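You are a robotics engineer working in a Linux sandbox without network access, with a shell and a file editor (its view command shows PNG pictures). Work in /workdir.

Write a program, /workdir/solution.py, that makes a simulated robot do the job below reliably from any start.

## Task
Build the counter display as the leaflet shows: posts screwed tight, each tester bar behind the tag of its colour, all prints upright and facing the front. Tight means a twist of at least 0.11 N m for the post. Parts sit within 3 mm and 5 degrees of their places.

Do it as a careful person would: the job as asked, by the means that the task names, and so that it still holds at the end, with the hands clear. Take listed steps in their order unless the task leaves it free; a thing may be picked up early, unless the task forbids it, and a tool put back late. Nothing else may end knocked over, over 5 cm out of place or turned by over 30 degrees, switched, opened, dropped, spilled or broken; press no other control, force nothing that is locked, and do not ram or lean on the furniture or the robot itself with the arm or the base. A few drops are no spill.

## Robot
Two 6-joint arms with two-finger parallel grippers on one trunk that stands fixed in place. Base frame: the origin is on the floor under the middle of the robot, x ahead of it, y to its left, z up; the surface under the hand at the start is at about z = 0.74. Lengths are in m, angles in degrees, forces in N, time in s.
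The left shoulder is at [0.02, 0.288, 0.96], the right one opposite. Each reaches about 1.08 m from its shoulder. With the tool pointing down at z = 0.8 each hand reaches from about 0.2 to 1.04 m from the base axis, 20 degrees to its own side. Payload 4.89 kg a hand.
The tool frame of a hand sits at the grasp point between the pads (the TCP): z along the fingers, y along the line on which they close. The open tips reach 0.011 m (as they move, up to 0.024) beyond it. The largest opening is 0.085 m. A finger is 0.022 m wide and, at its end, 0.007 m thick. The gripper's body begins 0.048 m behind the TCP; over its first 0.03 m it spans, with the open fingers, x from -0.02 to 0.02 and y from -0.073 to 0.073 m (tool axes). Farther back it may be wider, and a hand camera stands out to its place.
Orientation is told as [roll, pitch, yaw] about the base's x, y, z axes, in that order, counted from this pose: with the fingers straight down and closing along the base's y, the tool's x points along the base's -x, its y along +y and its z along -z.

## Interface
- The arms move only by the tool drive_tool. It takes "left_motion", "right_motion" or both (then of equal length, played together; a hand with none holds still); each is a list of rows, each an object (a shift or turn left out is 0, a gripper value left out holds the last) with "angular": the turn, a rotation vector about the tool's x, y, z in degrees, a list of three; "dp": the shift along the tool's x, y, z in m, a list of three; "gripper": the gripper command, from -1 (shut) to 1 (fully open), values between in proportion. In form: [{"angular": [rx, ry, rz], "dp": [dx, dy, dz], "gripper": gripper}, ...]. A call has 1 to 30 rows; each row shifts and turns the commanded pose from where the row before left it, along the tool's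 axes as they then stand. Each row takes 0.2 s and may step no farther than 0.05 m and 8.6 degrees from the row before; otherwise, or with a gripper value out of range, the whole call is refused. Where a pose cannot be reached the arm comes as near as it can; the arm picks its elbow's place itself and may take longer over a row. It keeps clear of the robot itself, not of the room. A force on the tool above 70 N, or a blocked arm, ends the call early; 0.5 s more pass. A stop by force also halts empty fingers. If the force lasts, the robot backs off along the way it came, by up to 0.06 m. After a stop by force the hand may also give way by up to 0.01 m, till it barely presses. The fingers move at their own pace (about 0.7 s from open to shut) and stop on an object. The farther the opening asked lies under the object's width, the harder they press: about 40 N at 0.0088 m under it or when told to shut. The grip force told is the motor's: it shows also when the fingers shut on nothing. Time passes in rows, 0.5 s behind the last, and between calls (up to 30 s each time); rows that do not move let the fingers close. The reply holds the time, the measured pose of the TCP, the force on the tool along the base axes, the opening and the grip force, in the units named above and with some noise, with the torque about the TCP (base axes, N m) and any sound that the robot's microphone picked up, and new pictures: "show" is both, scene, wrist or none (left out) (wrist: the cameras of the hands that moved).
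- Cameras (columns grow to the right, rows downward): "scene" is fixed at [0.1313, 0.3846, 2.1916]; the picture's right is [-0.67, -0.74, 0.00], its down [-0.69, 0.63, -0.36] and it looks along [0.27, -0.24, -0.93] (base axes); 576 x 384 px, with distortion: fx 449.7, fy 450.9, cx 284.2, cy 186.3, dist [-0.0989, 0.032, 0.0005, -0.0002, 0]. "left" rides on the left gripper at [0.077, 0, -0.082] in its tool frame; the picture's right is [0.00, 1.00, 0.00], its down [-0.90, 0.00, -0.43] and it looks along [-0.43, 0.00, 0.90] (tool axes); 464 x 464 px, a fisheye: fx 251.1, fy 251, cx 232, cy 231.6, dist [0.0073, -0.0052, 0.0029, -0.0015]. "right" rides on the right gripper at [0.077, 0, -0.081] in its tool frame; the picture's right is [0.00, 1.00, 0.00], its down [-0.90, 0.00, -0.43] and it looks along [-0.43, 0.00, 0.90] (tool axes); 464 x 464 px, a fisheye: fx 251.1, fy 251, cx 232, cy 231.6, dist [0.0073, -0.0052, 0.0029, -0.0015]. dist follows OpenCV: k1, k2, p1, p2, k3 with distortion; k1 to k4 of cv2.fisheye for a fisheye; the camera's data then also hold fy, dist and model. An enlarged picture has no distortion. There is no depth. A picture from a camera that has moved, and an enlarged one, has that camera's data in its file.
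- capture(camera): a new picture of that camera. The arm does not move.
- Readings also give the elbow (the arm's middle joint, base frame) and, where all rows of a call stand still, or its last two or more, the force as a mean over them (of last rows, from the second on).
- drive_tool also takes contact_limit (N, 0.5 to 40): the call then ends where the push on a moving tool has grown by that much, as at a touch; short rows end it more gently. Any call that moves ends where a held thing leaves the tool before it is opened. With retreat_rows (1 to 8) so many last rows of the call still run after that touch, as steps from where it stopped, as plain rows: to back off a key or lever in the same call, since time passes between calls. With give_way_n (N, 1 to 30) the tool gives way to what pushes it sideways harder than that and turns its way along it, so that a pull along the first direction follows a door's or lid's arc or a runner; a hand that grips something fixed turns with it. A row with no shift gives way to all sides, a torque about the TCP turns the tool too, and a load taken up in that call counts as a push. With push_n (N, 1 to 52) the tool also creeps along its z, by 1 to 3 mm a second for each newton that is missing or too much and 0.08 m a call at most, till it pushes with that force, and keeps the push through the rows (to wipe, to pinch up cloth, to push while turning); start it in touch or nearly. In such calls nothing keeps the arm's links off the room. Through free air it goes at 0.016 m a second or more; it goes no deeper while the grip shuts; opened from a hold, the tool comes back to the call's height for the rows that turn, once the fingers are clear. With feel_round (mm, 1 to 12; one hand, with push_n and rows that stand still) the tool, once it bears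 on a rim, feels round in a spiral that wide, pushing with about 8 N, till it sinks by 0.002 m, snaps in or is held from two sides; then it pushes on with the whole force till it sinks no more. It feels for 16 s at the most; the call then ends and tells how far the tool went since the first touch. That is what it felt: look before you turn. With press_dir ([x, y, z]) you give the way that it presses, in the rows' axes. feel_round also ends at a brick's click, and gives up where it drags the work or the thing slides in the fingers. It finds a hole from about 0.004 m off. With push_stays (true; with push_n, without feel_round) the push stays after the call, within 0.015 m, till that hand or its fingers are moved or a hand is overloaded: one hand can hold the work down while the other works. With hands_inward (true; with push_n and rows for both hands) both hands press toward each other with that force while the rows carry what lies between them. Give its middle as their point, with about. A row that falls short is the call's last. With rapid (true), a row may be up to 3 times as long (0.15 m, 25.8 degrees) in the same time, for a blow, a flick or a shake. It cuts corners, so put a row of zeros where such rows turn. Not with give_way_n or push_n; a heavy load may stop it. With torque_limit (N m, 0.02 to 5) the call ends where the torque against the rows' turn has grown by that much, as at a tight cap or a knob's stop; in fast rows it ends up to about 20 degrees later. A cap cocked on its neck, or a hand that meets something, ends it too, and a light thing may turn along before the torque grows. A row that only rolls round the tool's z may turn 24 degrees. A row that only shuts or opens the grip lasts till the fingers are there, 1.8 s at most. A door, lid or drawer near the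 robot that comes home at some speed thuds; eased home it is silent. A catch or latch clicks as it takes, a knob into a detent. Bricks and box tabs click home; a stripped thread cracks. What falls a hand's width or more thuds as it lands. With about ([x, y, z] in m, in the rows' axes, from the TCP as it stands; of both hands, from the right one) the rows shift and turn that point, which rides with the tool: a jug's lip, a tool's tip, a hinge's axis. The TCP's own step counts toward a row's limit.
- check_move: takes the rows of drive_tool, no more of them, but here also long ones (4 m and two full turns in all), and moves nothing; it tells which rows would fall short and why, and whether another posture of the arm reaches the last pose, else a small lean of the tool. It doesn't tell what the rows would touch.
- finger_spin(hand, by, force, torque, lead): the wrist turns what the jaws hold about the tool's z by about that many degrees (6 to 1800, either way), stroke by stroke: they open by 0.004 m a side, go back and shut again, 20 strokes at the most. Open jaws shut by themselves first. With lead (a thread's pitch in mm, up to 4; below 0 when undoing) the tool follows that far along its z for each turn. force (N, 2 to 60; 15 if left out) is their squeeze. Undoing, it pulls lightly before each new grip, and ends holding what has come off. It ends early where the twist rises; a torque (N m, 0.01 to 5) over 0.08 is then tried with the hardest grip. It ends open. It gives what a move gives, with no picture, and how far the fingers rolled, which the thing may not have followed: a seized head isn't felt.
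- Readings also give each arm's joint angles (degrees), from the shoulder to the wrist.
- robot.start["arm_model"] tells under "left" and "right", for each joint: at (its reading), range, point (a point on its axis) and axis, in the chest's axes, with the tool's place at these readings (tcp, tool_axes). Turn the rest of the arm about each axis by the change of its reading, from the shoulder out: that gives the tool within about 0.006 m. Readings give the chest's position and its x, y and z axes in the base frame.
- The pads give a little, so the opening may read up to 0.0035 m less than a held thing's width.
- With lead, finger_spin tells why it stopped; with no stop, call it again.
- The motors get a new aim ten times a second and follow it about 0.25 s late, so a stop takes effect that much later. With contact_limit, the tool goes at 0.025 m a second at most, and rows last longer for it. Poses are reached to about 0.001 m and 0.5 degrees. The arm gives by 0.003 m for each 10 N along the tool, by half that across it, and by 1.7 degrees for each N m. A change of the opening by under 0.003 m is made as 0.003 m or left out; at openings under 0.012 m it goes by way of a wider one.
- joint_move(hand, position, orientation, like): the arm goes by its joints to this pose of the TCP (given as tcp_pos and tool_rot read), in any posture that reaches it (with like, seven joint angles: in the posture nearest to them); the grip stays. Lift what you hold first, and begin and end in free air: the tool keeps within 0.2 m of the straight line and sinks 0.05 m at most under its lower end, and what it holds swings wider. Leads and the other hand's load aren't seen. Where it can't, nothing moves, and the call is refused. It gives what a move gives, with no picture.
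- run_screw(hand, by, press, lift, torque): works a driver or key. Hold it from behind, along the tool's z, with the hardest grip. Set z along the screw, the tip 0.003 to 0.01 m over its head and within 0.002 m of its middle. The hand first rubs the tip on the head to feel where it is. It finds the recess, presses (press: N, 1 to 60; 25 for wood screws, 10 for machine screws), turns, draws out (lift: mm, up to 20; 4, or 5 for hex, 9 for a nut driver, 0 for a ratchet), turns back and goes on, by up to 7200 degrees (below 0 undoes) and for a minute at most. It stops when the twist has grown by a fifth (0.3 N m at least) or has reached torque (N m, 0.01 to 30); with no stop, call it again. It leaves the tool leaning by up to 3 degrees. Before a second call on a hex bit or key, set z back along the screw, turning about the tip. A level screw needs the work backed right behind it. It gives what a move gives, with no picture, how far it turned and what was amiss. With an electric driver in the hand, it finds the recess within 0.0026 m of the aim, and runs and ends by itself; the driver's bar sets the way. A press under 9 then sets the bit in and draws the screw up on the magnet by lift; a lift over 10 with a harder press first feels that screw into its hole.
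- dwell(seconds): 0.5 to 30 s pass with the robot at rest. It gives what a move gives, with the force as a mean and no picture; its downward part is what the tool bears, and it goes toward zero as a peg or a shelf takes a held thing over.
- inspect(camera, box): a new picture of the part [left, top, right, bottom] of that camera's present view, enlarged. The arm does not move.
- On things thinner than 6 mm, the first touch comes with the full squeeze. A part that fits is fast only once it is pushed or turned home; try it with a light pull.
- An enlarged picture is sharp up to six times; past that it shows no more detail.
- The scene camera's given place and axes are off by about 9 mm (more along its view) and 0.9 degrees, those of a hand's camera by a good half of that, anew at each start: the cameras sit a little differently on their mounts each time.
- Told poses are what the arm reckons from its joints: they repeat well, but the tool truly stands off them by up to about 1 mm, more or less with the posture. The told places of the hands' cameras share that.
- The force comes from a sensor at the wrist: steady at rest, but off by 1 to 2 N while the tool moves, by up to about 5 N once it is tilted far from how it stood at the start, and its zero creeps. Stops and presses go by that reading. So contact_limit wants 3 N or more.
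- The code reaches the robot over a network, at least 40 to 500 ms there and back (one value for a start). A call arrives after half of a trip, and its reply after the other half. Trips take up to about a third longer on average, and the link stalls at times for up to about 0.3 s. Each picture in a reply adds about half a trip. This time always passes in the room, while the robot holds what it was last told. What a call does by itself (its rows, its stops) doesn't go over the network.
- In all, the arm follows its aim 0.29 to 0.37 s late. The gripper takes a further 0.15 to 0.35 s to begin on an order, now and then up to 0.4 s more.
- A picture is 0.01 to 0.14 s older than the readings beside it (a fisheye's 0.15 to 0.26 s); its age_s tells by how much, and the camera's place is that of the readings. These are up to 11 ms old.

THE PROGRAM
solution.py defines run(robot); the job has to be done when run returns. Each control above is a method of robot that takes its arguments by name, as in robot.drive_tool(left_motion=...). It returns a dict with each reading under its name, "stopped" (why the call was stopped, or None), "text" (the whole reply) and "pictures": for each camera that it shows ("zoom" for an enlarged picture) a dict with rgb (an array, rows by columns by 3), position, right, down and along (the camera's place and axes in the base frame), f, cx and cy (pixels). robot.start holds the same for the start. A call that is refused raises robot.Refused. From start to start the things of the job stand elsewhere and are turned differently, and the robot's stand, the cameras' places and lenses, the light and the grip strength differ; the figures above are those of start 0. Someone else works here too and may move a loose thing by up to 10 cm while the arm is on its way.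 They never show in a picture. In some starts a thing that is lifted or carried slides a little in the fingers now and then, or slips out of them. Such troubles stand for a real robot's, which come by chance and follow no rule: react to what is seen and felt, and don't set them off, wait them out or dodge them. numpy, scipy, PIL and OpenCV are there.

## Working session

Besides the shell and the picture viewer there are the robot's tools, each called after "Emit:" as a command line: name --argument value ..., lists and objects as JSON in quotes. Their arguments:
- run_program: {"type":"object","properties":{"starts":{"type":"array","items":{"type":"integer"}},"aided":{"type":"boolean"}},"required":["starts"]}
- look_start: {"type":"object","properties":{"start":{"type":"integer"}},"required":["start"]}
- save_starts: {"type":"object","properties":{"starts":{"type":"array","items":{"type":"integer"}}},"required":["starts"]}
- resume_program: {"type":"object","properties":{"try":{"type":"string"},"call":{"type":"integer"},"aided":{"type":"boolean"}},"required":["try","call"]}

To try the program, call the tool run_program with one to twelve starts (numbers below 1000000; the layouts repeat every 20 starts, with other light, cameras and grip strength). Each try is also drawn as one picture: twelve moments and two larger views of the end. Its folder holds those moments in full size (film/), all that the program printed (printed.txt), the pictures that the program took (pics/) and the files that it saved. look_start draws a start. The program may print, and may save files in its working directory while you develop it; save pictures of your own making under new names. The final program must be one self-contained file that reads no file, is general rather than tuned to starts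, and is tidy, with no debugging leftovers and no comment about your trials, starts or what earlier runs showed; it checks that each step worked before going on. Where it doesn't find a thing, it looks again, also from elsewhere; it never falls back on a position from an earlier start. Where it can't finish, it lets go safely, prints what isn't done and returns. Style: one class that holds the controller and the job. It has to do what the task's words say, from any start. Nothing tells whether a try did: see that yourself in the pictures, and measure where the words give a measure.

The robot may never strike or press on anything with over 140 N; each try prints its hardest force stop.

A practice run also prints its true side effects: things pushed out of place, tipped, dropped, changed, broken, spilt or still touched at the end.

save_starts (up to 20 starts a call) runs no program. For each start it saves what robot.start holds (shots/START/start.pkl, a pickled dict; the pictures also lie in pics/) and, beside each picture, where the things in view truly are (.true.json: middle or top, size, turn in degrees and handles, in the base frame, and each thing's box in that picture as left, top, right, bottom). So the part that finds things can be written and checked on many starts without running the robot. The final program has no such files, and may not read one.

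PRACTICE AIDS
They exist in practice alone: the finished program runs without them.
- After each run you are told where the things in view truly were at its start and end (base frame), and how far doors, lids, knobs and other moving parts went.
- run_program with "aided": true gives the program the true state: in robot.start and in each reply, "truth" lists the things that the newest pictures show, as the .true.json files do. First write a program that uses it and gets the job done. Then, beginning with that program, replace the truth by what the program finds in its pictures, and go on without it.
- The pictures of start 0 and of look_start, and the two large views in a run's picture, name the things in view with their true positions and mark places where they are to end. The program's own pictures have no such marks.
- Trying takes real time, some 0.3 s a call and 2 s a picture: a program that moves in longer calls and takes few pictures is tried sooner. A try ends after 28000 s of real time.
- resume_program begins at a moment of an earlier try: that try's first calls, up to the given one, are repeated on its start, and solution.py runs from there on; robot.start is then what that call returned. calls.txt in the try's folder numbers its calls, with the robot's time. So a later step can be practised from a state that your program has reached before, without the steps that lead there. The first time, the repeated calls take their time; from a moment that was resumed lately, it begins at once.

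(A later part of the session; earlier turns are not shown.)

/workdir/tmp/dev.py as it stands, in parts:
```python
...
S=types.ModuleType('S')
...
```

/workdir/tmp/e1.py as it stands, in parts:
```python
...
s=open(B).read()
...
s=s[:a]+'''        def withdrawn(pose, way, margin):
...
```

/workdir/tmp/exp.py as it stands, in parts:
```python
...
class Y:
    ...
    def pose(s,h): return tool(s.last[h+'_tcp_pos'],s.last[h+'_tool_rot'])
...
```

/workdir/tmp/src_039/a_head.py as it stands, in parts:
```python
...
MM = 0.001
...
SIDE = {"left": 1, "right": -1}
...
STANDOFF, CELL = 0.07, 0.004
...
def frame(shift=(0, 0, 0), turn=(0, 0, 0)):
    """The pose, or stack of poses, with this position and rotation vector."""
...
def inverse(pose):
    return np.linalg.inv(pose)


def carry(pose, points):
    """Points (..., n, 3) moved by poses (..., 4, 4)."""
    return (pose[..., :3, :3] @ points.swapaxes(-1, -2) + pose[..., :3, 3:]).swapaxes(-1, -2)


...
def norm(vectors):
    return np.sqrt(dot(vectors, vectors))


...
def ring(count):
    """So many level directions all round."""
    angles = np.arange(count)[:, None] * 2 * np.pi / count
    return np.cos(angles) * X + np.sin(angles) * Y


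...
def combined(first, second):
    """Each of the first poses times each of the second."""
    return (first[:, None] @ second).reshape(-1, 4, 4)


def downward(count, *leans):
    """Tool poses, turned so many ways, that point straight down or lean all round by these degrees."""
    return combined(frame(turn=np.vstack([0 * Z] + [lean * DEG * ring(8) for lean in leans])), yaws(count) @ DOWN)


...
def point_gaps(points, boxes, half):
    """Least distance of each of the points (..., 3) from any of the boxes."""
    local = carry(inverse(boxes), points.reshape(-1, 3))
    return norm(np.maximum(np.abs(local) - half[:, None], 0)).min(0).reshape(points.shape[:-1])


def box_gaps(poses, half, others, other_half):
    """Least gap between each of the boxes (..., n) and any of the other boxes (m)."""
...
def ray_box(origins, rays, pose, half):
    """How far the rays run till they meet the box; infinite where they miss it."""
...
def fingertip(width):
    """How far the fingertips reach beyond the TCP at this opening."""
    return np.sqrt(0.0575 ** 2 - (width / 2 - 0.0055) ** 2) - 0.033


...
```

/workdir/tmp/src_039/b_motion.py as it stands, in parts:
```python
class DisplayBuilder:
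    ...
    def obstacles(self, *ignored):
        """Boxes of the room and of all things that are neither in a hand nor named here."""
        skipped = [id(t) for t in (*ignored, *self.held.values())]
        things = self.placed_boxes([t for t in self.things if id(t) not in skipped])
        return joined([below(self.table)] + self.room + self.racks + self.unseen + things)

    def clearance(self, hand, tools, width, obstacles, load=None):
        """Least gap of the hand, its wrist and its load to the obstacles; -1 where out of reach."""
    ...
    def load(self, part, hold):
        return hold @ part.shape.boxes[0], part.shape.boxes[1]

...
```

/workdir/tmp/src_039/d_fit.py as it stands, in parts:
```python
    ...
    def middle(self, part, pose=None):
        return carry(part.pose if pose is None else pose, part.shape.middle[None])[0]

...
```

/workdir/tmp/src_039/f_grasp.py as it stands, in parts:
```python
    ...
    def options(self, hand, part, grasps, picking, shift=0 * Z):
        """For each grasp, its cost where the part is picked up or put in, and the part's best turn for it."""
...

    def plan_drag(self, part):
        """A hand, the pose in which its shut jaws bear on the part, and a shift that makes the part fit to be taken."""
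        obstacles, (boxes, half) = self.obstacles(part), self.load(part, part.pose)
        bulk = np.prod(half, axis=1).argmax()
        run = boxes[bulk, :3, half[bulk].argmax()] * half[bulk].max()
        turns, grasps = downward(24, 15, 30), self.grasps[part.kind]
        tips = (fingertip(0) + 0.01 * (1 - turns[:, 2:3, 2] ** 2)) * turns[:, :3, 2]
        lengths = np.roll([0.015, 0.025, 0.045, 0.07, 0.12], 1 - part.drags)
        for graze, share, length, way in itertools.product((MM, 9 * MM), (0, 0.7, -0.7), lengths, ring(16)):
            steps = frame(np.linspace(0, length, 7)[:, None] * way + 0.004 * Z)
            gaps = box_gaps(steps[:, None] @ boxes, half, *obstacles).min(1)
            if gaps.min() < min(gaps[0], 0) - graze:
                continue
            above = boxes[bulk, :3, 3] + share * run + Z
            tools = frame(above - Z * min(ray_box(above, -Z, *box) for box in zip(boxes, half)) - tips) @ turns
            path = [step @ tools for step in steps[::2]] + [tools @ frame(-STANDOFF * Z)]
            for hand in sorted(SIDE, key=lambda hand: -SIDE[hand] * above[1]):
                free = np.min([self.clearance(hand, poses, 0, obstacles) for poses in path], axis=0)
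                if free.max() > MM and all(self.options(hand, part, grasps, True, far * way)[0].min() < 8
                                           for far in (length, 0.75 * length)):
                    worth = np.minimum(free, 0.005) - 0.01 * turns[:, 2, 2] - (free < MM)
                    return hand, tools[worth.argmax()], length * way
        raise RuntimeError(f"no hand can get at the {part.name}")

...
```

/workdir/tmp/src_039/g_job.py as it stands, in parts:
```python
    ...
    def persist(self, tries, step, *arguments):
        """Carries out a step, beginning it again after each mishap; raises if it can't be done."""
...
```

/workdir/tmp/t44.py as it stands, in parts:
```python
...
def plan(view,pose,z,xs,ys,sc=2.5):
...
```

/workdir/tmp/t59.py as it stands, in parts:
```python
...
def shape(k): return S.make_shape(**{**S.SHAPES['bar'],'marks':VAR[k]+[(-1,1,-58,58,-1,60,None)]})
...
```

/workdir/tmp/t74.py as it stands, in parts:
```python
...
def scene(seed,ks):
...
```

View /workdir/tmp/a.png

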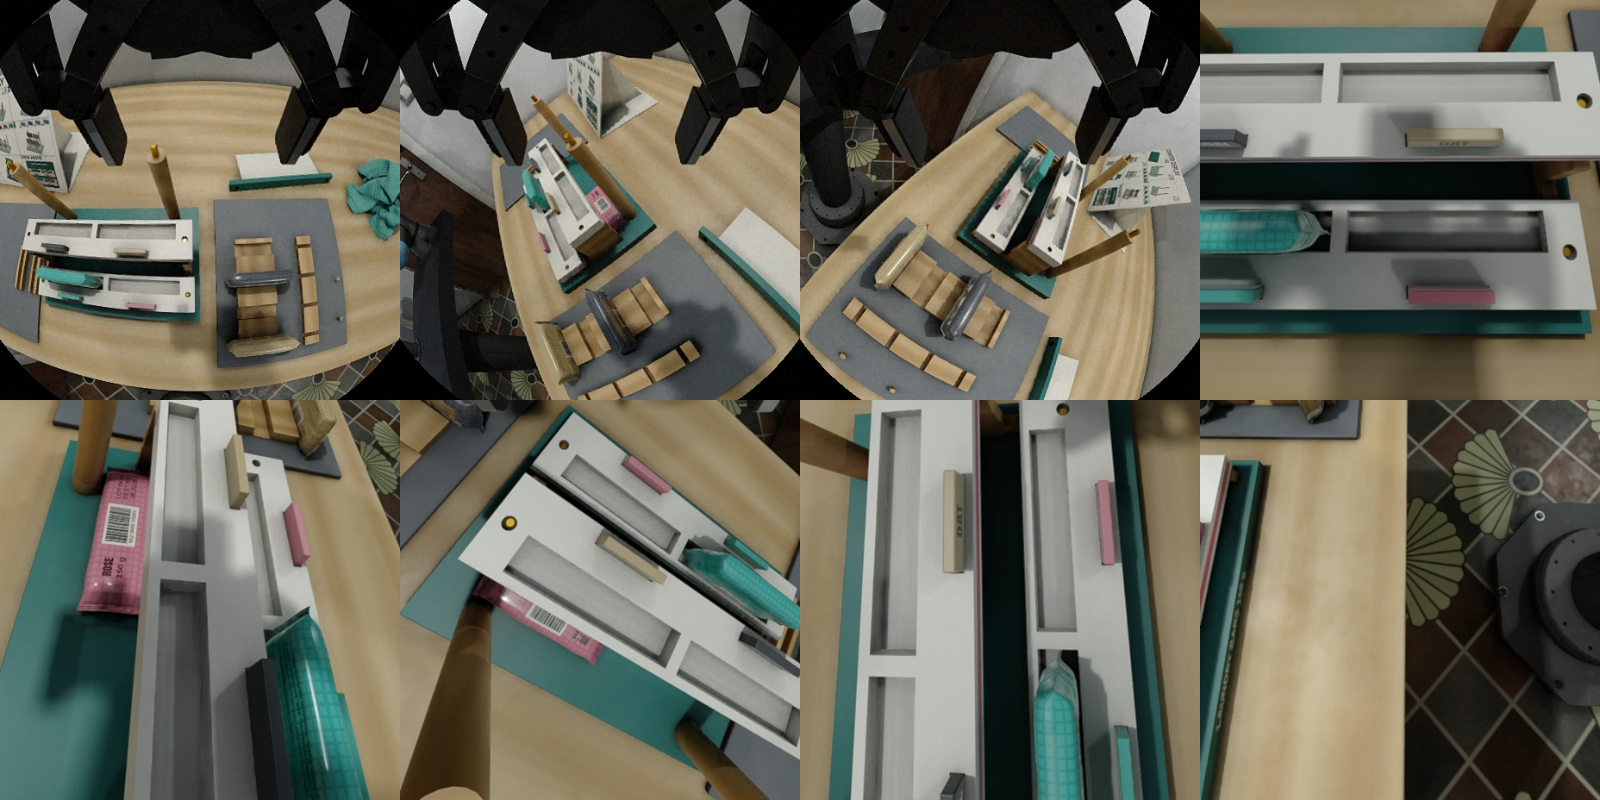

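```bash
cd /workdir; cat src/z_dev.py; cat src/b_motion.py; sed -n 1,49p src/c_vision.py
```

```text
#DEV{
    def log(self, *args):
        np.set_printoptions(suppress=True)
        import re
        text = re.sub(r" +", " ", " ".join(map(str, args))).replace("[ ", "[").replace(" ]", "]")
        self.lines = getattr(self, "lines", []) + [text]
        with open("log.txt", "a") as f:
            print("%4.0f" % self.state["clock"], text, file=f)

    DROP = 0

    def sabotage(self, hand, part, turn):
        if getattr(part, "dropped", False) or np.random.default_rng().random() >= self.DROP:
            return
        part.dropped, self.troubles = True, 0
        goal = self.hover(part) @ turn @ inverse(part.hold)
        way = self.route(hand, self.tool(hand), goal, self.width(hand), self.surroundings(hand), self.load(part, part.hold))
        if way:
            way = np.concatenate([between(a, b, np.linspace(0, 1, 2 + int(np.linalg.norm(a[:3, 3] - b[:3, 3]) / 0.02))[1:]) for a, b in zip([self.tool(hand)] + way, way)])
            self.drive(hand, *way[:np.random.default_rng().integers(2, len(way) + 1)])
            self.log("  DROP", part.name, self.brief(part, part.pose))
            self.held[hand], part.lost = None, True
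            self.shaken |= np.linalg.norm((self.middle(part) - self.base.pose[:3, 3])[:2]) < 0.22 and (part.kind == "header" or part.name == "oat tag")
            self.grip(hand, self.width(hand) + 0.004)
            self.grip(hand, 0)
            raise RuntimeError("dropped on purpose")

    def finish(self):
        import time
        import resource
        print("cpu %.0f mem %.0f pecks %d" % (time.process_time(), resource.getrusage(0).ru_maxrss / 1e3, sum("peck" in l for l in self.lines)), *[l for l in self.lines if "TROUBLE" in l or "!stop" in l][:6])

    def truth(self, kind):
        names = dict(base="display base", cheek="stepped cheek", post="post", shelf="display shelf", tag="scent tag", bar="tester soap bar", header="header sign")
        return [t for t in self.robot.truth if t["name"] == names[kind]]

    def error(self, part, pose):
        T = self.truth(part.kind)
        if not T:
            return ""
        m = self.middle(part, pose)
        t = min(T, key=lambda t: np.linalg.norm(t["centre"] - m))
        return "| err %s y%s t%s" % (((m - t["centre"]) / MM).round(1), t["yaw"], t["tilt"])

    def brief(self, part, pose):
        if pose is None:
            return ""
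        return "%s %s" % ((self.middle(part, pose) / MM).round(1), Rotation.from_matrix(pose[:3, :3]).as_rotvec(degrees=True).round(1))

    def change(self, part, a, b):
        return "%s %s" % (((self.middle(part, b) - self.middle(part, a)) / MM).round(1), np.degrees(difference(a, b)[1]).round(1))

    def keep(self, name, views, **more):
        import pickle
        data = [dict(hand=v.hand, picture=v.raw, tool=v.tool, width=v.width) for v in views]
        with open("keep.pkl", "ab") as f:
            pickle.dump(dict(name=name, clock=self.state["clock"], views=data, mount=dict(self.mount), wood=dict(self.wood), table=self.table,
                             things=[dict(kind=t.kind, colour=t.colour, pose=t.pose, hold=t.hold, placed=t.placed, lost=t.lost) for t in self.things],
                             truth=self.robot.truth, **more), f)
#DEV}


class DisplayBuilder:
    """Looks, plans and drives both arms to build the display. A failed step raises RuntimeError."""

    def __init__(self, robot):
        self.robot = robot
        self.robot = Spy(robot)  #DEV
        self.state = robot.start
        self.failures = (RuntimeError, ValueError, robot.Refused)
        self.random = np.random.default_rng(0)
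        self.shapes = {kind: make_shape(**spec) for kind, spec in SHAPES.items()}
        self.grasps = {kind: make_grasps(self.shapes[kind], ways) for kind, ways in GRASPS.items()}
        self.skew = {hand: np.eye(4) for hand in SIDE}
        self.mount = {hand: np.eye(4) for hand in SIDE}
        self.aim = {hand: self.tool(hand) for hand in SIDE}
        self.held = {hand: None for hand in SIDE}
        self.table = 0.74
        self.base = self.thing("base")
        self.things = [self.base] + [self.thing(kind, colour) for kind, colour, _, _ in LEAFLET]
        self.built = self.thing("base")
        self.built.members = [self.base]
        for part, (_, _, carrier, place) in zip(self.things[1:], LEAFLET):
            part.carrier, part.seat = self.things[carrier], frame(np.multiply(place, MM))
        self.room = [boxes_of([(-1, 0.135, -1, 1, 0, 2)], 1)]
        self.unseen, self.racks = [], []
        self.wall, self.shaken = 0.6, False
        self.wood, self.first_view = {}, {}
        for hand in SIDE:
            self.view_of(hand, robot.start["pictures"][hand])

    def thing(self, kind, colour=None):
        """What is known of one thing.

        pose is where it is, hold where it sits in the tool and seat where it belongs on its carrier.
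        lost: its pose isn't to be trusted. askew: it may lie any way. before: overviews taken before
        it was touched. odds: the evidence for each of its flips. tried, drags and doubts: the grasps,
        drags and poses tried so far. members: the things that count as one with it.
        """
        return Record(kind=kind, colour=colour, name=f"{colour} {kind}" if colour else kind,
                      shape=self.shapes[kind], pose=None, hold=None, grasp=None, hand=None, carrier=None, seat=None,
                      placed=False, lost=True, askew=False, before=None, odds=np.zeros(4), drags=0, tried=[], doubts=[],
                      members=[])

    # ------------------------------------------------------------------ driving

    def tool(self, hand):
        """The tool's pose as read, brought in line with the place of its camera in the last picture."""
        turn = Rotation.from_euler("xyz", self.state[hand + "_tool_rot"], degrees=True).as_rotvec()
        return frame(self.state[hand + "_tcp_pos"], turn) @ DOWN @ self.skew[hand]

    def width(self, hand):
        return self.state[hand + "_grip_width"]

    def offset(self, hand, pose):
        """How far the tool is from this pose, a degree counting as 2.5 mm."""
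        shift, turn = map(np.linalg.norm, difference(self.tool(hand), pose))
        return max(shift, 2.5 * MM * turn / DEG)

    def drive(self, hand, *poses, step=0.04, **limits):
        """Moves the tool straight through these poses; tells whether it got there."""
        stations = [self.aim[hand]]
        for pose in poses:
            shift, turn = map(np.linalg.norm, difference(stations[-1], pose))
            count = int(max(shift / step, turn / (7 * DEG))) + 1
            stations.extend(between(stations[-1], pose, np.arange(1, count + 1) / count))
        steps = inverse(np.array(stations[:-1])) @ np.array(stations[1:])
        turns = Rotation.from_matrix(steps[:, :3, :3]).as_rotvec(degrees=True)
        rows = [{"dp": s[:3, 3].tolist(), "angular": t.tolist()} for s, t in zip(steps, turns)]
        rows += [] if limits else [{"dp": [0, 0, 0]}] * 2
        for first in range(0, len(rows), 30):
            self.state = self.robot.drive_tool(**{hand + "_motion": rows[first:first + 30]}, **limits)
            if self.state["stopped"]:
                break
        arrived = not self.state["stopped"] and self.offset(hand, poses[-1]) < 0.01
        if not arrived and not (limits and "changed by as much" in (self.state["stopped"] or "")): self.log("  !stop", hand, (self.state["stopped"] or "")[:60], *[v.round(3) for v in difference(self.tool(hand), poses[-1])], self.state[hand + "_tcp_pos"], self.state[hand + "_tool_rot"])  #DEV
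        reached = poses[-1] if arrived else min(stations, key=lambda pose: self.offset(hand, pose))
        self.aim[hand] = between(reached, self.tool(hand), 0.3 if self.offset(hand, reached) < 0.003 else 1)
        self.check_hold(hand)
        return arrived

    def grip(self, hand, width):
        command = float(np.clip(width / 0.0425 - 1, -1, 1))
        self.state = self.robot.drive_tool(**{hand + "_motion": [{"gripper": command}]})

    def holder(self, part):
        return next((hand for hand in SIDE if self.held[hand] is part), None)

    def firm(self, hand, grasp):
        """Whether the jaws press on something as wide as this grasp."""
        return abs(self.width(hand) - grasp.width) < 0.0035 and self.state[hand + "_finger_force"] > 5

    def check_hold(self, hand):
        """Keeps track of the part in this hand, and raises if it has left the fingers."""
        part = self.held[hand]
        if part:
            part.pose = self.tool(hand) @ part.hold
            if not self.firm(hand, part.grasp):
                self.grip(hand, 0)
            if self.width(hand) < 0.003:
                self.held[hand], part.lost = None, True
                self.shaken |= np.linalg.norm((self.middle(part) - self.base.pose[:3, 3])[:2]) < 0.22
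                raise RuntimeError(f"the {part.name} has left the fingers")

    # ------------------------------------------------------------------ planning

    def arm(self, hand, tools):
        """For tool poses: which the arm reaches, its last joint's angle, and the middles of the balls of GIRTHS."""
        side, hub, along = SIDE[hand], HUB[hand], tools[:, :3, 2]
        wrist = tools[:, :3, 3] - 0.242 * along
        offset = wrist - hub
        span = np.hypot(offset[:, 0], offset[:, 1])
        heading = np.arctan2(offset[:, 1], offset[:, 0]) + side * np.arcsin(0.1333 / np.maximum(span, 0.14))
        lateral = np.stack([-np.sin(heading), np.cos(heading), 0 * heading], 1)
        link = np.cross(along, lateral)
        middle = wrist - 0.1 * unit(link)
        outer = middle + side * 0.1333 * lateral
        roll = np.arctan2((link * tools[:, :3, 1]).sum(1), -(link * tools[:, :3, 0]).sum(1))
        reach = np.linalg.norm(outer - hub, axis=1)
        good = ((reach > 0.25) & (reach < 0.805) & (span > 0.25) & (np.abs(roll) < 165 * DEG)
                & (np.linalg.norm(link, axis=1) > 0.45) & (unit(link)[:, 2] > -0.6) & (along[:, 2] < 0.1)
                & (outer[:, 1] + np.abs(lateral) @ (0.06, 0.055, 0) + 0.01 < self.wall))
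        line, bend = unit(outer - hub), np.arccos(np.minimum(reach / 0.817, 1))[:, None]
        forearm = np.sin(bend) * np.cross(line, lateral) - np.cos(bend) * line
        over_table = [np.maximum(outer + length * forearm, (0.25, -1, 0)) for length in (0.07, 0.14, 0.21)]
        return good, roll, np.stack([wrist, middle, outer, (wrist + middle) / 2, (middle + outer) / 2, *over_table], 1)

    def placed_boxes(self, things):
        return [(t.pose @ t.shape.boxes[0], t.shape.boxes[1]) for t in things if not t.lost]

    def obstacles(self, *ignored):
        """Boxes of the room and of all things that are neither in a hand nor named here."""
        skipped = [id(t) for t in (*ignored, *self.held.values())]
        things = self.placed_boxes([t for t in self.things if id(t) not in skipped])
        return joined([below(self.table)] + self.room + self.racks + self.unseen + things)

    def clearance(self, hand, tools, width, obstacles, load=None):
        """Least gap of the hand, its wrist and its load to the obstacles; -1 where out of reach."""
        good, _, housings = self.arm(hand, tools)
        poses, half = joined([gripper_boxes(width)] + ([load] if load else []))
        gaps = np.full(len(tools), -1.0)
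        gaps[good] = np.minimum(box_gaps(tools[good, None] @ poses, half, *obstacles).min(1),
                                (point_gaps(housings[good], *obstacles) - GIRTHS).min(1))
        return gaps

    def other_arm(self, hand, parked=False):
        """Boxes of the other hand and of its wrist, where they are or where they will be parked."""
        other = frame(PARKING[OTHER[hand]]) @ DOWN if parked else self.tool(OTHER[hand])
        poses, half = gripper_boxes(self.width(OTHER[hand]))
        return [(other @ poses, half), (frame(self.arm(OTHER[hand], other[None])[2][0]), np.outer(GIRTHS, np.ones(3)))]

    def surroundings(self, hand):
        """All obstacles to this hand, the other arm and what that holds included."""
        part = None if self.held[hand] else self.held[OTHER[hand]]
        return joined([self.obstacles()] + self.other_arm(hand) + self.placed_boxes([part] if part else []))

    def route(self, hand, start, goal, width, obstacles, load=None):
        """Waypoints that rise, cross well clear of the obstacles and come down on the goal, or None."""
        obstacles = joined([obstacles, below(self.table + 0.02)])
        nudges = np.linspace(0, 1, 300)[:, None] * self.random.normal(size=(2, 300, 3))
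        start, end = (nearby[self.arm(hand, nearby)[0].argmax()]
                      for nearby in np.array([[start], [goal]]) @ frame(0.01 * nudges[0], 3 * DEG * nudges[1]))

        def withdrawn(pose, way, margin):
            farthest = max(0.01, 1.22 - pose[2, 3]) if way[2] == 1 else 0.15
            poses = frame(np.arange(0, farthest, 0.03)[:, None] * way) @ pose
            gaps = self.clearance(hand, poses, width, obstacles, load)
            free = np.logical_and.accumulate(gaps[1:] > min(gaps[0], 0) - MM)
            return list(poses[np.append(True, free) & (gaps > margin)])

        def crossing(a, b, bulge, twist=0 * Z):
            rolls = self.arm(hand, np.array([a, b]))[1]
            a, b = np.array([a, b]) @ frame(turn=-rolls[:, None] * Z)
            shift, turn = map(norm, difference(a, b))
            count = (shift + norm(bulge)) / 0.02 + (turn + np.ptp(rolls) + 2 * norm(twist)) / (5 * DEG)
            shares = np.linspace(0, 1, int(count) + 2)[:, None]
            poses = between(a, b, shares[:, 0]) @ frame(turn=(rolls[0] + shares * (rolls[1] - rolls[0])) * Z)
            return frame(np.sin(np.pi * shares) * bulge) @ poses @ frame(turn=np.sin(np.pi * shares) * twist)

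        def length(way):
            a, b, bulge = way[:3]
            return a[2, 3] + b[2, 3] + norm(a[:3, 3] - b[:3, 3]) + 1.5 * norm(bulge)

        def plain(margin):
            bulges = [up * Z - near * X for up in (0, 0.06, 0.12) for near in (0, 0.1, 0.2)]
            return itertools.product(withdrawn(start, Z, margin), withdrawn(end, Z, margin), bulges)

        def swerving(margin):
            ends = [withdrawn(pose, Z, margin) + withdrawn(pose, -pose[:3, 2], margin) for pose in (start, end)]
            swerves = [self.random.normal(0, spread, (120, 3)) for spread in (0.08, 0.3)]
            return zip(*[self.random.choice(poses, 120) for poses in ends], *swerves) if all(ends) else []

        for ways, margin in itertools.product((plain, swerving), (0.025, 0.015, 0.006)):
            for way in sorted(ways(margin), key=length)[:300]:
                poses = crossing(*way)
                if all(self.clearance(hand, poses[::step], width, obstacles, load).min() > margin for step in (5, 1)):
                    if ways is swerving: self.log("  !swerve", hand, margin)  #DEV
                    return [poses[0], *poses[:-1:3], poses[-1], poses[-1], goal]
        return None

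    def load(self, part, hold):
        return hold @ part.shape.boxes[0], part.shape.boxes[1]

    def move_clear(self, hand, distance, ways, margin):
        """Shifts the hand and its load in the direction that best keeps this margin, by choice the first."""
        part = self.held[hand]
        poses = frame(np.linspace(0, distance, 5)[1:, None, None] * ways) @ self.aim[hand]
        gaps = self.clearance(hand, poses.reshape(-1, 4, 4), self.width(hand), self.surroundings(hand),
                              part and self.load(part, part.hold))
        worth = np.minimum(gaps, margin).reshape(4, -1).mean(0) + 0.005 * ways @ ways[0]
        self.drive(hand, poses[-1, worth.argmax()], step=0.005, contact_limit=25)

    def travel(self, hand, *goals):
        """Takes the hand, with what it holds, round all known obstacles to the first of these poses with a free way."""
        part = self.held[hand]
        for cramped in range(3):
            if cramped:
                self.log("  !cramped", hand)  #DEV
                self.move_clear(hand, 0.06, unit(np.vstack([Z, Z + ring(8), ring(8), ring(8) - Z])), 0.03)
            for goal in goals:
                way = self.route(hand, self.tool(hand), goal, self.width(hand), self.surroundings(hand),
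                                 part and self.load(part, part.hold))
                if way:
                    if self.drive(hand, *way):
                        return
                    raise RuntimeError(f"the {hand} hand was stopped on its way")
        raise RuntimeError(f"no free way for the {hand} hand")

    def park(self, hand):
        """Takes the hand out of the other's way; one that holds something stays over the table."""
        spots = np.array([PARKING[hand]])
        if self.held[hand]:
            spots = spots * (0, 1, 1) + [(self.base.pose[0, 3] + x, 0, z) for x in (-0.05, 0.08) for z in (0, 0.08)]
        if np.linalg.norm(self.tool(hand)[:3, 3] - spots, axis=1).min() > 0.02:
            self.travel(hand, *frame(spots) @ DOWN)

    # ------------------------------------------------------------------ seeing

    def view_of(self, hand, picture):
        """A picture with its camera, its colours and the distances to its edges by direction."""
        rgb = picture["rgb"].astype(np.float32)
        view = Record(hand=hand, tool=self.tool(hand), width=self.width(hand), rgb=cv2.GaussianBlur(rgb, (0, 0), 0.7),
                      told=from_axes(*(picture[key] for key in ("right", "down", "along", "position"))),
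                      focal=np.float32([picture["f"], picture.get("fy", picture["f"])]),
                      centre=np.float32([picture["cx"], picture["cy"]]), limit=np.float32(rgb.shape[1::-1]) - 1,
                      lens=np.float32([*picture["dist"][3::-1], 1]) if picture.get("model") == "fisheye" else None)
        view.raw = picture  #DEV
        first = self.first_view.setdefault(hand, view)
        view.tool = view.told @ inverse(first.told) @ first.tool
        view.camera = self.camera(view, self.mount[hand])
        skew = inverse(self.tool(hand)) @ view.tool
        self.skew[hand], self.aim[hand] = self.skew[hand] @ skew, self.aim[hand] @ skew
        across = (np.stack(np.meshgrid(*[np.arange(1.5, n, 4) for n in view.limit]), -1) - view.centre) / view.focal
        radius = np.linalg.norm(across, axis=2, keepdims=True)
        view.rays = unit(np.dstack([across, np.ones_like(radius) if view.lens is None else radius / np.tan(radius)]))

        tone = np.log(view.rgb + 25)
        slopes = np.stack([cv2.Sobel(tone, cv2.CV_32F, *order) / 8 for order in ((1, 0), (0, 1))])
        channel = (slopes ** 2).sum(0).argmax(2)
        dx, dy = np.take_along_axis(slopes, channel[None, ..., None], 3)[..., 0]
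        view.faint = max(0.012, 2.2 * np.median(np.hypot(dx, dy)))
        edges = cv2.Canny(*(np.int16(d / view.faint * 100) for d in (dx, dy)), 100, 160, L2gradient=True) > 0
        direction = np.arctan2(dy, dx)
        view.edge_distance = np.stack([
            cv2.distanceTransform(np.uint8(~edges | (np.abs(np.sin(direction - k * np.pi / 8)) > 0.35)), cv2.DIST_L2, 3)
            for k in range(8)])

        red, green, blue = np.log(cv2.GaussianBlur(rgb, (0, 0), 1.2) + 4).transpose(2, 0, 1)
        hues = np.dstack([red - green, blue - green, green])
        if hand not in self.wood:
            below = hues[1::4, 1::4][(view.rays @ view.camera[:3, :3].T)[..., 2] < -0.6]
            bright = below[below[:, 2] > np.median(below[:, 2])]
            warmth = bright[:, 0] - bright[:, 1]
            self.wood[hand] = np.median(bright[warmth > np.percentile(warmth, 65)], axis=0)
        view.hues, view.likeness = hues - self.wood[hand], {}
        return view

    def camera(self, view, mount):
        return view.tool @ mount @ inverse(view.tool) @ view.told

    def photograph(self, hand, points=None):
        """A picture from where the hand is, enlarged on these points if they are given."""
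        if points is not None:
            first = self.first_view[hand]
```

```bash
cd /workdir/tmp; cat t82.py; cat dev.py; cat sub.py; ls | tr '\n' ' '
```

```text
from t74 import *
import t74
for i in eval(sys.argv[1]):
    m=Mock(i); m.Refused=KeyError; b=B(m); b.verbose=0; b.out=[]; plans=[]
    log=b.log
    b.log=lambda *a,log=log:(plans.append(a) if a[0]=='  plan' else 0, log(*a))
    T=true_parts(b,truth(i)); b.base.pose=S.frame(np.array([p for p in T if p.name=='oat bar'][0].truth['centre'])*[1,1,0]+[.15,.255,.74]); b.base.lost=False
    o=b.base.pose; b.wall=o[1,3]+.62; ko=S.boxes_of(S.KEEP_OUT); b.room[1:]=[(o@ko[0],ko[1])]
    for p in b.things[1:]:
        q=[q for q in T if q.name==p.name]
        if not q: p.pose=o@S.frame([.2,-.25,0]); p.lost=False; continue
        q=q[0]; T=[x for x in T if x is not q]; p.pose,p.lost=q.pose,False
    b.racks=[(p.pose@x,h) for p in b.things if p.kind in S.RACKS for x,h in [S.boxes_of([S.RACKS[p.kind]])]]
    t=time.time(); ok='ok'
    try:
        for p in b.things[1:]: b.choose(p); b.persist(4,b.install,p)
        b.leave()
    except RuntimeError as e: ok='FAIL %s %s'%(p.name,e)
    print(i,ok,'%.0fs'%(time.time()-t),m.rows,' '.join(a[2][0]+a[3][5:] for a in plans),*list(dict.fromkeys(b.out)),flush=True)
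import pickle,numpy as np,time,sys,os,cv2,glob
from types import SimpleNamespace as NS
from lib import R2rpy
np.set_printoptions(precision=2,suppress=True,linewidth=200)
import types
S=types.ModuleType('S')
exec(compile(''.join(open(f).read() for f in sorted(glob.glob('/workdir/src/[a-h]_*.py'))+['/workdir/src/z_dev.py']),'all','exec'),S.__dict__)
def records(run):
    out=[]
    with open(f'/workdir/runs/{run}/keep.pkl','rb') as f:
        while 1:
            try: out.append(pickle.load(f))
            except EOFError: return out
def state(v):
    h=v['hand']; return {h+'_tcp_pos':v['tool'][:3,3],h+'_tool_rot':R2rpy(v['tool'][:3,:3]),h+'_grip_width':v['width']}
def builder(R):
    st={'clock':0,'pictures':{v['hand']:v['picture'] for v in R[0]['views']}}
    for v in R[0]['views']: st.update(state(v))
    b=S.DisplayBuilder(NS(start=st,Refused=KeyError)); b.keep=lambda *a,**k:0; return b
def views(b,r):
    o=[]
    for v in r['views']:
        b.state={**b.state,**state(v)}; o.append(b.view_of(v['hand'],v['picture']))
    return o
def draw(b,view,items,sc=1,gain=True):
    im=view.raw['rgb'][...,::-1].copy()
    if gain: im=np.clip(im*(190/np.percentile(im,97)),0,255).astype(np.uint8)
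    im=cv2.resize(im,None,fx=sc,fy=sc,interpolation=cv2.INTER_CUBIC)
    for part,pose in items:
        sight=b.sights([view],part)[0]; eye=view.camera[:3,3]
        P,_,_,sh,_=S.outline(part.shape,pose,eye); px,_,_,free=b.sample(sight,P)
        for u in ((px+.5)*sc-.5)[sh&free&b.unhidden(part.shape,pose,eye)]: cv2.circle(im,(int(u[0]*16),int(u[1]*16)),11,(0,0,255),-1,cv2.LINE_AA,4)
    return im[::-1,::-1].copy()
def tile(ims,cols,out='/workdir/tmp/a.png'):
    ims=list(ims)
    while len(ims)%cols: ims.append(ims[0]*0)
    cv2.imwrite(out,np.vstack([np.hstack(ims[i:i+cols]) for i in range(0,len(ims),cols)]))
def true_parts(b,T):
    """things with poses from the truth list"""
    names={'stepped cheek':'cheek','post':'post','display shelf':'shelf','scent tag':'tag','tester soap bar':'bar','header sign':'header'}
    T=sorted([t for t in T if t['name'] in names],key=lambda t:(t['name'],t['centre'][0])); out=[]; n={}
    for t in T:
        k=names[t['name']]; i=n[k]=n.get(k,-1)+1
        p=b.thing(k,{'tag':['charcoal','rose','oat','mint'],'bar':['oat','mint','charcoal','rose']}.get(k,[None]*4)[i])
        tilt=t['tilt'] if k=='header' and t['tilt']>45 else 0
        p.pose=S.frame(t['centre'],[0,0,np.radians(t['yaw']+90)])@S.frame(turn=[0,-np.radians(tilt),0])@S.frame(-p.shape.middle); p.truth=t; out.append(p)
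    return out
def restore(b,r):
    b.mount=r['mount']; b.table=r['table']
    for t,d in zip(b.things,r['things']): t.pose,t.hold,t.placed,t.lost=d['pose'],d['hold'],d['placed'],d.get('lost',False)
    return [t for t in b.things if t.name==r.get('part')]
_restore=restore
def restore(b,r):
    o=_restore(b,r); key=tuple(t.placed and t.carrier is b.base for t in b.things)
    if getattr(b,'key',None)!=key:
        b.key=key; b.built.members=[b.base]+[t for t,k in zip(b.things,key) if k]
        b.built.shape=S.assemble([(b.base.shape,0*S.Z)]+[(t.shape,t.seat[:3,3]/S.MM) for t in b.built.members[1:]])
    return o
def held(b,r):
    """the part that a hover or seated record is about"""
    P=restore(b,r); return [p for p in P if p.placed][-1] if r['name']=='seated' else [p for p in P if not p.placed][0]
def sub(f,a,b,n=1):
    s=open(f).read(); assert s.count(a)>=1,(f,a); assert n==0 or s.count(a)==n,(f,a,s.count(a)); open(f,'w').write(s.replace(a,b))
A,B,C,D,E_,F,G,Z=['/workdir/src/'+x for x in ('a_head.py','b_motion.py','c_vision.py','d_fit.py','e_find.py','f_grasp.py','g_job.py','z_dev.py')]
017_start28.pkl 017_start32.pkl 017_start36.pkl a.png b.png c.png d.png dev.py dig.py e1.py e2.py e3.py e4.py e5.py e6.py e7.py e8.py e9.py early exp.py exp_tail.py geo.pkl grip.pkl h1.pkl h2.pkl hov lay.py left.png lg lib.py m1.py m2.py m3.py m4.py m5.py m6.py m7.py m8.py m9.py m_left.png m_right.png m_scene0.png m_scene1.png m_scene2.png make.py meas.py mkcal.py mkhov.py mock.py mont.py mount0.pkl o0.txt o1.txt o2.txt pecks.py right.png sec.py src_028 src_029 src_030 src_032 src_035 src_038 src_039 stats.py sub.py t1.py t10.py t11.py t12.py t13.py t14.py t15.py t16.py t17.py t18.py t19.py t2.py t20.py t21.py t22.py t23.py t24.py t25.py t26.py t27.py t28.py t29.py t3.py t30.py t31.py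 t32.py t33.py t34.py t35.py t36.py t37.py t38.py t39.py t4.py t40.py t41.py t42.py t43.py t44.py t45.py t46.py t47.py t48.py t49.py t5.py t50.py t51.py t52.py t53.py t54.py t55.py t56.py t57.py t58.py t59.py t6.py t60.py t61.py t62.py t63.py t64.py t65.py t66.py t67.py t68.py t69.py t7.py t70.py t71.py t72.py t73.py t74.py t75.py t76.py t77.py t78.py t79.py t8.py t80.py t81.py t82.py t83.py t84.py t85.py t9.py tile.py v1.py w16.png w3.png w9.png 
```

```bash
cd /workdir/tmp; cat t74.py; echo ------; cat t75.py; echo -----; head -30 t85.py; nproc
```

```text
from dev import *
from mock import Mock,truth
import collections,signal,warnings
warnings.simplefilter('ignore')
class Late(Exception): pass
def _late(*a): raise Late('late')
signal.signal(signal.SIGALRM,_late)
_mg=S.make_grasps; cache={}
S.make_grasps=lambda shape,ways: cache.setdefault(id(ways),None) or cache.__setitem__(id(ways),_mg(shape,ways)) or cache[id(ways)]
class B(S.DisplayBuilder):
    def keep(s,*a,**k): pass
    def error(s,*a): return ''
    def log(s,*a):
        t=' '.join(map(str,a))
        if s.verbose: print(t)
        if 'TROUBLE' in t or '!' in t or 'DRAG' in t or 'ASIDE' in t: s.out.append(t.strip()[:50])
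    def close_views(s,h,p): return []
    def follow(s,*a): return True
    def follow_hold(s,*a): return True
    def watch(s,p): pass
    def locate(s,p): p.lost=False
    def read_print(s,*a): return True
    def lower_in(s,*a): return True
    def screw_down(s,*a): pass
    def seated(s,hand,part,r): part.pose,part.placed=part.carrier.pose@part.seat,True; return [1]
    def grip(s,h,w):
        super().grip(h,w or s.want); s.robot.st[h+'_finger_force']=0 if w else 40
    def drag(s,p): s.want=0.001; super().drag(p)
    def shut_on(s,h,part,g,pose): s.want=g.width; super().shut_on(h,part,g,pose)
    def hand_over(s,*a): s.out.append('HANDOVER'); super().hand_over(*a)
    def set_down(s,*a): s.out.append('SETDOWN'); super().set_down(*a)
def scene(seed,ks):
    rng=np.random.default_rng(seed); i=int(rng.integers(20)); k=int(rng.choice(ks))
    m=Mock(i); m.Refused=KeyError; b=B(m); b.verbose=0; b.out=[]
    T=true_parts(b,truth(i)); b.base.pose=S.frame(np.array([p for p in T if p.name=='oat bar'][0].truth['centre'])*[1,1,0]+[.15,.255,.74]); b.base.lost=False
    o=b.base.pose; b.wall=o[1,3]+.62; ko=S.boxes_of(S.KEEP_OUT); b.room[1:]=[(o@ko[0],ko[1])]
    for p in b.things[1:]:
        q=[q for q in T if q.name==p.name]
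        if not q: p.pose=o@S.frame([.2,-.25,0]); p.lost=False; continue
        q=q[0]; T=[x for x in T if x is not q]; p.pose,p.lost=q.pose,False
    b.racks=[(p.pose@x,h) for p in b.things if p.kind in S.RACKS for x,h in [S.boxes_of([S.RACKS[p.kind]])]]
    for p in b.things[1:k]: b.choose(p); p.pose,p.placed=p.carrier.pose@p.seat,True
    p=b.things[k]; b.choose(p)
    for h in S.SIDE: m.st.update(state(dict(hand=h,tool=S.frame(S.PARKING[h])@S.DOWN,width=.085))); b.state=m.st; b.skew[h]=np.eye(4); b.aim[h]=b.tool(h)
    a,c=b.middle(p),b.place(p)[:3,3]; obs=b.obstacles(p)
    while 1:
        mid=a+rng.choice([0,1,rng.random(),rng.random()])*(c-a)+rng.normal(size=3)*(.03+.2*p.shape.size)
        rests=b.rests(p,True)[1:]; pose=S.frame(turn=rng.random()*7*S.Z)@rests[rng.integers(len(rests))]@S.frame(-p.shape.middle)
        pose[:3,3]+=mid; pose[2,3]+=b.table+.002-S.carry(pose,p.shape.corners)[:,2].min()
        if np.abs(b.middle(p,pose)-o[:3,3])[:2].max()<.1 or (np.abs(b.middle(p,pose)-o[:3,3])[:2]<[.104,.155]).all(): pose[2,3]+=.017
        if mid[0]>o[0,3]-.2 and S.box_gaps((pose@p.shape.boxes[0])[None],p.shape.boxes[1],*obs).min()>0: break
    p.pose,p.askew=pose,True
    return b,p,i
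if __name__=='__main__':
  ks=eval(sys.argv[1]); C=collections.Counter()
  for seed in eval(sys.argv[2]):
    b,p,i=scene(seed,ks); b.verbose=len(sys.argv)>3; t=time.time(); at=((b.middle(p)-b.base.pose[:3,3])*1e3).round()
    try: signal.alarm(25); b.persist(6,b.install,p); ok='ok'
    except (RuntimeError,Late) as e: ok='FAIL' if isinstance(e,RuntimeError) else 'LATE'
    signal.alarm(0)
    C[p.kind,ok,'H'*('HANDOVER' in b.out)]+=1
    if ok!='ok' or set(b.out)-{'HANDOVER'}: print(seed,'L%d'%i,p.name,ok,at,'%.0fs'%(time.time()-t),*list(dict.fromkeys(b.out))[:7],flush=True)
  print(C)
------
from t74 import *
import t74
seed=int(sys.argv[2]); b,p,i=scene(seed,eval(sys.argv[1]))
calls=[]
r0=S.DisplayBuilder.route
def route(s,hand,start,goal,width,obs,load=None):
    w=r0(s,hand,start,goal,width,obs,load)
    if w is None and not calls:
        calls.append(1)
        print('no route',hand,'held',{h:v and v.name for h,v in s.held.items()})
        for nm,t in (('start',start),('goal',goal),('other',s.tool(S.OTHER[hand]))):
            h=hand if nm!='other' else S.OTHER[hand]
            print(nm,t[:3,3],'z',t[:3,2],'x',t[:3,0],'arm',s.arm(h,t[None])[0],np.degrees(s.arm(h,t[None])[1]), s.arm(h,t[None])[2][0].round(2).tolist())
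            if nm!='other':
                poses=S.frame(np.arange(0,max(.01,1.22-t[2,3]),.03)[:,None]*S.Z)@t
                print('   raised',(s.clearance(hand,poses,width,obs,load)*1e3).round())
        a,c=start,goal
        rolls=s.arm(hand,np.array([a,c]))[1]; a,c=np.array([a,c])@S.frame(turn=-rolls[:,None]*S.Z)
        sh=np.linspace(0,1,21)[:,None]; poses=S.between(a,c,sh[:,0])@S.frame(turn=(rolls[0]+sh*(rolls[1]-rolls[0]))*S.Z)
        print('   cross',(s.clearance(hand,poses,width,obs,load)*1e3).round())
    return w
B.route=route
try: b.persist(1,b.install,p)
except RuntimeError as e: print(e)
-----
from dev import *
def setup(run,t):
    R=records(run); b=builder(R); b.log=print; b.error=lambda *a:''
    r=[r for r in R if r['name']=='over' and abs(r['clock']-t)<2][0]; restore(b,r); b.wood=r['wood']; return R,b,r
R,b,r=setup('037_start220',530); p=b.things[2]; V=views(b,r); p.lost=True; sg=b.sights(V,p)
print(r['area'],[x for x in r['truth'] if 'cheek' in x['name']][1])
out=[]
for rest in b.rests(p,True)[4:]:
    for yaw in (0,np.pi):
        pose=S.frame(turn=yaw*S.Z)@rest; pose[:3,3]+=np.array([.555,.227,.765])-b.middle(p,pose)
        fit,s=b.settle(p,pose,sg,3,3,2,2); print('%.2f'%s,b.brief(p,fit),np.round(b.terms,2).ravel()); out.append((s,fit))
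fit=max(out,key=lambda x:x[0])[1]
tile([draw(b,v,[(p,fit)]) for v in V],3)
print([ (b.colour_fit(p,fit[None],sg,slice(14))), b.rate(p,fit[None],sg,.004,30)])
for rest in b.rests(p,True):
    g=b.guesses(p,sg,r['area'],rest); print(len(g),b.apart(p,g,fit).min().round(4), np.sort(b.colour_fit(p,g[::20],sg,slice(14)))[[-1,-200,-1000]])
2
```

```bash
cd /workdir/tmp; cat > t86.py <<'EOF'
from t74 import *
class B2(B):
    def drag(s,p):
        super().drag(p)
        m=S.carry(S.inverse(s.base.pose),s.middle(p)[None])[0]
        if (np.abs(m[:2])>[.104,.155]).any() and S.box_gaps(*s.load(p,S.frame(-.017*S.Z)@p.pose),*s.load(s.base,s.base.pose)).min()>0:
            p.pose=S.frame((s.table+.001-S.carry(p.pose,p.shape.corners)[:,2].min())*S.Z)@p.pose
def under(seed,ks):
    b,p,i=scene(seed,ks); b.__class__=B2; rng=np.random.default_rng(seed+1000); obs=b.obstacles(p); o=b.base.pose
    while 1:
        rests=b.rests(p,True)[1:3]; pose=S.frame(turn=rng.random()*7*S.Z)@rests[rng.integers(len(rests))]@S.frame(-p.shape.middle)
        pose[:3,3]+=o[:3,3]+[rng.uniform(-.02,.08),rng.uniform(-.12,.12),0]; pose[2,3]+=b.table+.0185-S.carry(pose,p.shape.corners)[:,2].min()
        if S.box_gaps((pose@p.shape.boxes[0])[None],p.shape.boxes[1],*obs).min()>0: break
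    p.pose=pose; return b,p,i
if __name__=='__main__':
  ks=eval(sys.argv[1]); C=collections.Counter()
  for seed in eval(sys.argv[2]):
    b,p,i=under(seed,ks); b.verbose=len(sys.argv)>3; t=time.time(); at=((b.middle(p)-b.base.pose[:3,3])*1e3).round()
    try: signal.alarm(90); b.persist(5,b.install,p); ok='ok'
    except (RuntimeError,Late) as e: ok='FAIL' if isinstance(e,RuntimeError) else 'LATE'
    signal.alarm(0)
    C[p.kind,ok]+=1
    print(seed,'L%d'%i,p.name,ok,at,'yaw %.0f'%np.degrees(np.arctan(p.pose[0,1]/p.pose[1,1])),'%.0fs'%(time.time()-t),*[x for x in dict.fromkeys(b.out) if 'could take' not in x][:4],flush=True)
  print(C)
EOF
export OMP_NUM_THREADS=1 OPENBLAS_NUM_THREADS=1
(timeout 500 python t86.py "[11,12,13,14]" "range(12)" > o0.txt 2>&1 &) ; timeout 500 python t86.py "[7,8,9,10]" "range(12)" > o1.txt 2>&1; sleep 5; cat o0.txt o1.txt
```

```text
0 L17 charcoal bar ok [66. 11. 29.] yaw 0 3s DRAG charcoal bar left [15.  0.  0.] [-0.18  0.18  !swerve left 0.006 HANDOVER !cramped left
1 L9 charcoal bar LATE [ 19. -29.  29.] yaw 31 90s TROUBLE no hand can get at the charcoal bar
2 L16 rose bar ok [ 55. -27.  29.] yaw 0 56s DRAG rose bar left [65. 27.  0.] [ 0.  0. -1.] HANDOVER
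3 L16 mint bar ok [29. 39. 29.] yaw 0 62s DRAG mint bar left [  6. -14.   0.] [-0.18  0.18 - DRAG mint bar left [25.  0.  0.] [-0.18  0.18 -0.9 !swerve left 0.006 HANDOVER
4 L14 oat bar ok [62. 34. 29.] yaw 0 6s DRAG oat bar left [15.  0.  0.] [ 0.  0. -1.] DRAG oat bar left [25.  0.  0.] [-0.18  0.18 -0.97 HANDOVER
5 L13 oat bar ok [47. -1. 29.] yaw 0 30s DRAG oat bar right [ 0. 15.  0.] [-0.26  0.   -0.9 DRAG oat bar right [45.  0.  0.] [-0.35  0.35 -0.8 DRAG oat bar right [ 27. -65.   0.] [-0.18  0.18 - HANDOVER
6 L8 charcoal bar LATE [30.  0. 29.] yaw 43 90s
7 L18 charcoal bar ok [ 70. -12.  29.] yaw 0 4s DRAG charcoal bar left [15.  0.  0.] [ 0.  0. -1.] DRAG charcoal bar left [25.  0.  0.] [ 0.  0. -1.] HANDOVER
8 L14 rose bar ok [ 64. -24.  29.] yaw 0 19s DRAG rose bar left [70.  0.  0.] [ 0.  0. -1.] HANDOVER
9 L8 oat bar LATE [41. 15. 29.] yaw 29 90s
10 L15 oat bar ok [ 55. -22.  29.] yaw 0 30s DRAG oat bar right [70.  0.  0.] [-0.26  0.   -0.9 HANDOVER
0 L17 charcoal tag LATE [ 27. -71.  21.] yaw -29 90s
1 L9 charcoal tag LATE [-1. 86. 21.] yaw -66 90s
2 L16 rose tag ok [ 55. -27.  21.] yaw 0 2s !swerve left 0.006 HANDOVER
3 L16 mint tag ok [29. 39. 21.] yaw 0 67s DRAG mint tag left [ 23. -10.   0.] [-0.26  0.   - !swerve left 0.006 HANDOVER
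4 L14 oat tag LATE [ -6. -29.  21.] yaw -0 90s
5 L13 oat tag LATE [ 9. 33. 21.] yaw -33 90s
```

```bash
cd /workdir/tmp; cat > e10.py <<'EOF'
from sub import *
s=open(F).read()
a=s.index('    def plan_drag('); b=s.index('    def drag(')
new='''    def touches(self, hand, part):
        """Poses in which the shut jaws can bear on top of the part, the steepest and nearest to its middle first."""
        boxes, half = self.load(part, part.pose)
        bulk, turns = np.prod(half, axis=1).argmax(), downward(12, 15, 30, 45)
        spots = carry(boxes[bulk], np.array(list(itertools.product((0, 0.75, -0.75), repeat=3))) * half[bulk])
        spots = np.unique((spots * (1, 1, 0) / 0.003).round(), axis=0) * 0.003 + 2 * Z
        spots[:, 2] -= np.min([ray_box(spots, -Z, *box) for box in zip(boxes, half)], axis=0)
        lowest = np.clip(-10 * turns[:, 2, :3], -1, 1) * (0.011, 0.007, 0) + fingertip(0) * Z
        spots = spots[np.isfinite(spots[:, 2])]
        tools = combined(frame(spots), turns @ frame(-lowest))
        cost = np.add.outer(norm(spots - boxes[bulk, :3, 3]) / part.shape.size, 3 * turns[:, 2, 2]).ravel()
        tools, obstacles = tools[cost.argsort()], self.obstacles(part)
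        for back in (0, 0.03, STANDOFF):
            tools = tools[self.clearance(hand, tools @ frame(-back * Z), 0, obstacles) > MM]
        return tools[::len(tools) // 300 + 1]

    def plan_drag(self, part):
        """A hand, its pose on the part and a shift that makes the part fit to be taken, or else gives it more room."""
        obstacles, grasps, spare = self.obstacles(part), self.grasps[part.kind], []
        touches = {hand: self.touches(hand, part) for hand in sorted(SIDE, key=lambda h: -SIDE[h] * part.pose[1, 3])}
        lengths = np.roll([0.015, 0.025, 0.045, 0.07, 0.12], 1 - part.drags)
        for graze, length, way in itertools.product((MM, 9 * MM), lengths, ring(16)):
            steps = frame(np.linspace(0, length, 7)[:, None] * way + 0.004 * Z)
            gaps = box_gaps(*self.load(part, steps[:, None] @ part.pose), *obstacles).min(1)
            if not min(gaps[0], 0) - graze <= gaps.min() < (np.inf if graze == MM else min(gaps[0], 0) - MM):
                continue
            for hand, tools in touches.items():
                for step in steps[:0:-2]:
                    tools = tools[self.clearance(hand, step @ tools, 0, obstacles) > MM]
                if len(tools):
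                    if all(self.options(hand, part, grasps, True, far * way)[0].min() < 8
                           for far in (length, 0.75 * length)):
                        return hand, tools[0], length * way
                    over = carry(steps[-1] @ part.pose, part.shape.corners) + 0.06 * Z
                    spare.append((point_gaps(over, *obstacles).mean(), hand, tools[0], length * way))
                    break
        if not spare:
            raise RuntimeError(f"no hand can get at the {part.name}")
        return max(spare, key=lambda plan: plan[0])[1:]

'''
open(F,'w').write(s[:a]+new+s[b:])
EOF
python e10.py; export OMP_NUM_THREADS=1 OPENBLAS_NUM_THREADS=1; cat > t87.py <<'EOF'
from t86 import *
import cProfile,pstats
b,p,i=under(int(sys.argv[2]),eval(sys.argv[1])); b.verbose=1
pr=cProfile.Profile(); pr.enable()
try: b.persist(2,b.install,p)
except RuntimeError as e: print(e)
pr.disable(); pstats.Stats(pr).sort_stats('cumtime').print_stats(14)
EOF
timeout 250 python t87.py "[11,12,13,14]" 1 | cut -c1-150
```

```text
  DRAG charcoal bar right [120.   0.   0.] [-0.26  0.   -0.97]
  TROUBLE no hand could take the charcoal bar where it lay
  plan charcoal bar right cost 11.2  width 0.061 along [-1.  0.  0.] [ 19. -28.  30.]
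  shut right 0.061 40 [0.0, 0.0, 0.0]
  shut left 0.021 40 [0.0, 0.0, 0.0]
         507563 function calls (506934 primitive calls) in 7.164 seconds

   Ordered by: cumulative time
   List reduced from 334 to 14 due to restriction <14>

   ncalls  tottime  percall  cumtime  percall filename:lineno(function)
        1    0.000    0.000    7.164    7.164 all:1900(persist)
        2    0.000    0.000    7.163    3.582 all:1858(install)
        2    0.000    0.000    6.959    3.479 all:1663(pick)
        2    0.000    0.000    6.951    3.475 all:1644(approach)
        2    0.001    0.001    6.928    3.464 all:1479(plan_pick)
      554    0.065    0.000    6.788    0.012 all:608(clearance)
      726    3.176    0.004    5.932    0.008 all:280(box_gaps)
       42    0.031    0.001    5.868    0.140 all:1458(options)
        1    0.000    0.000    5.848    5.848 all:1508(make_room)
        1    0.000    0.000    5.847    5.847 /workdir/tmp/t86.py:3(drag)
        1    0.000    0.000    5.846    5.846 /workdir/tmp/t74.py:28(drag)
        1    0.000    0.000    5.846    5.846 all:1559(drag)
        1    0.006    0.006    5.813    5.813 all:1535(plan_drag)
1662/1048    0.001    0.000    4.793    0.005 {built-in method builtins.all}
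```

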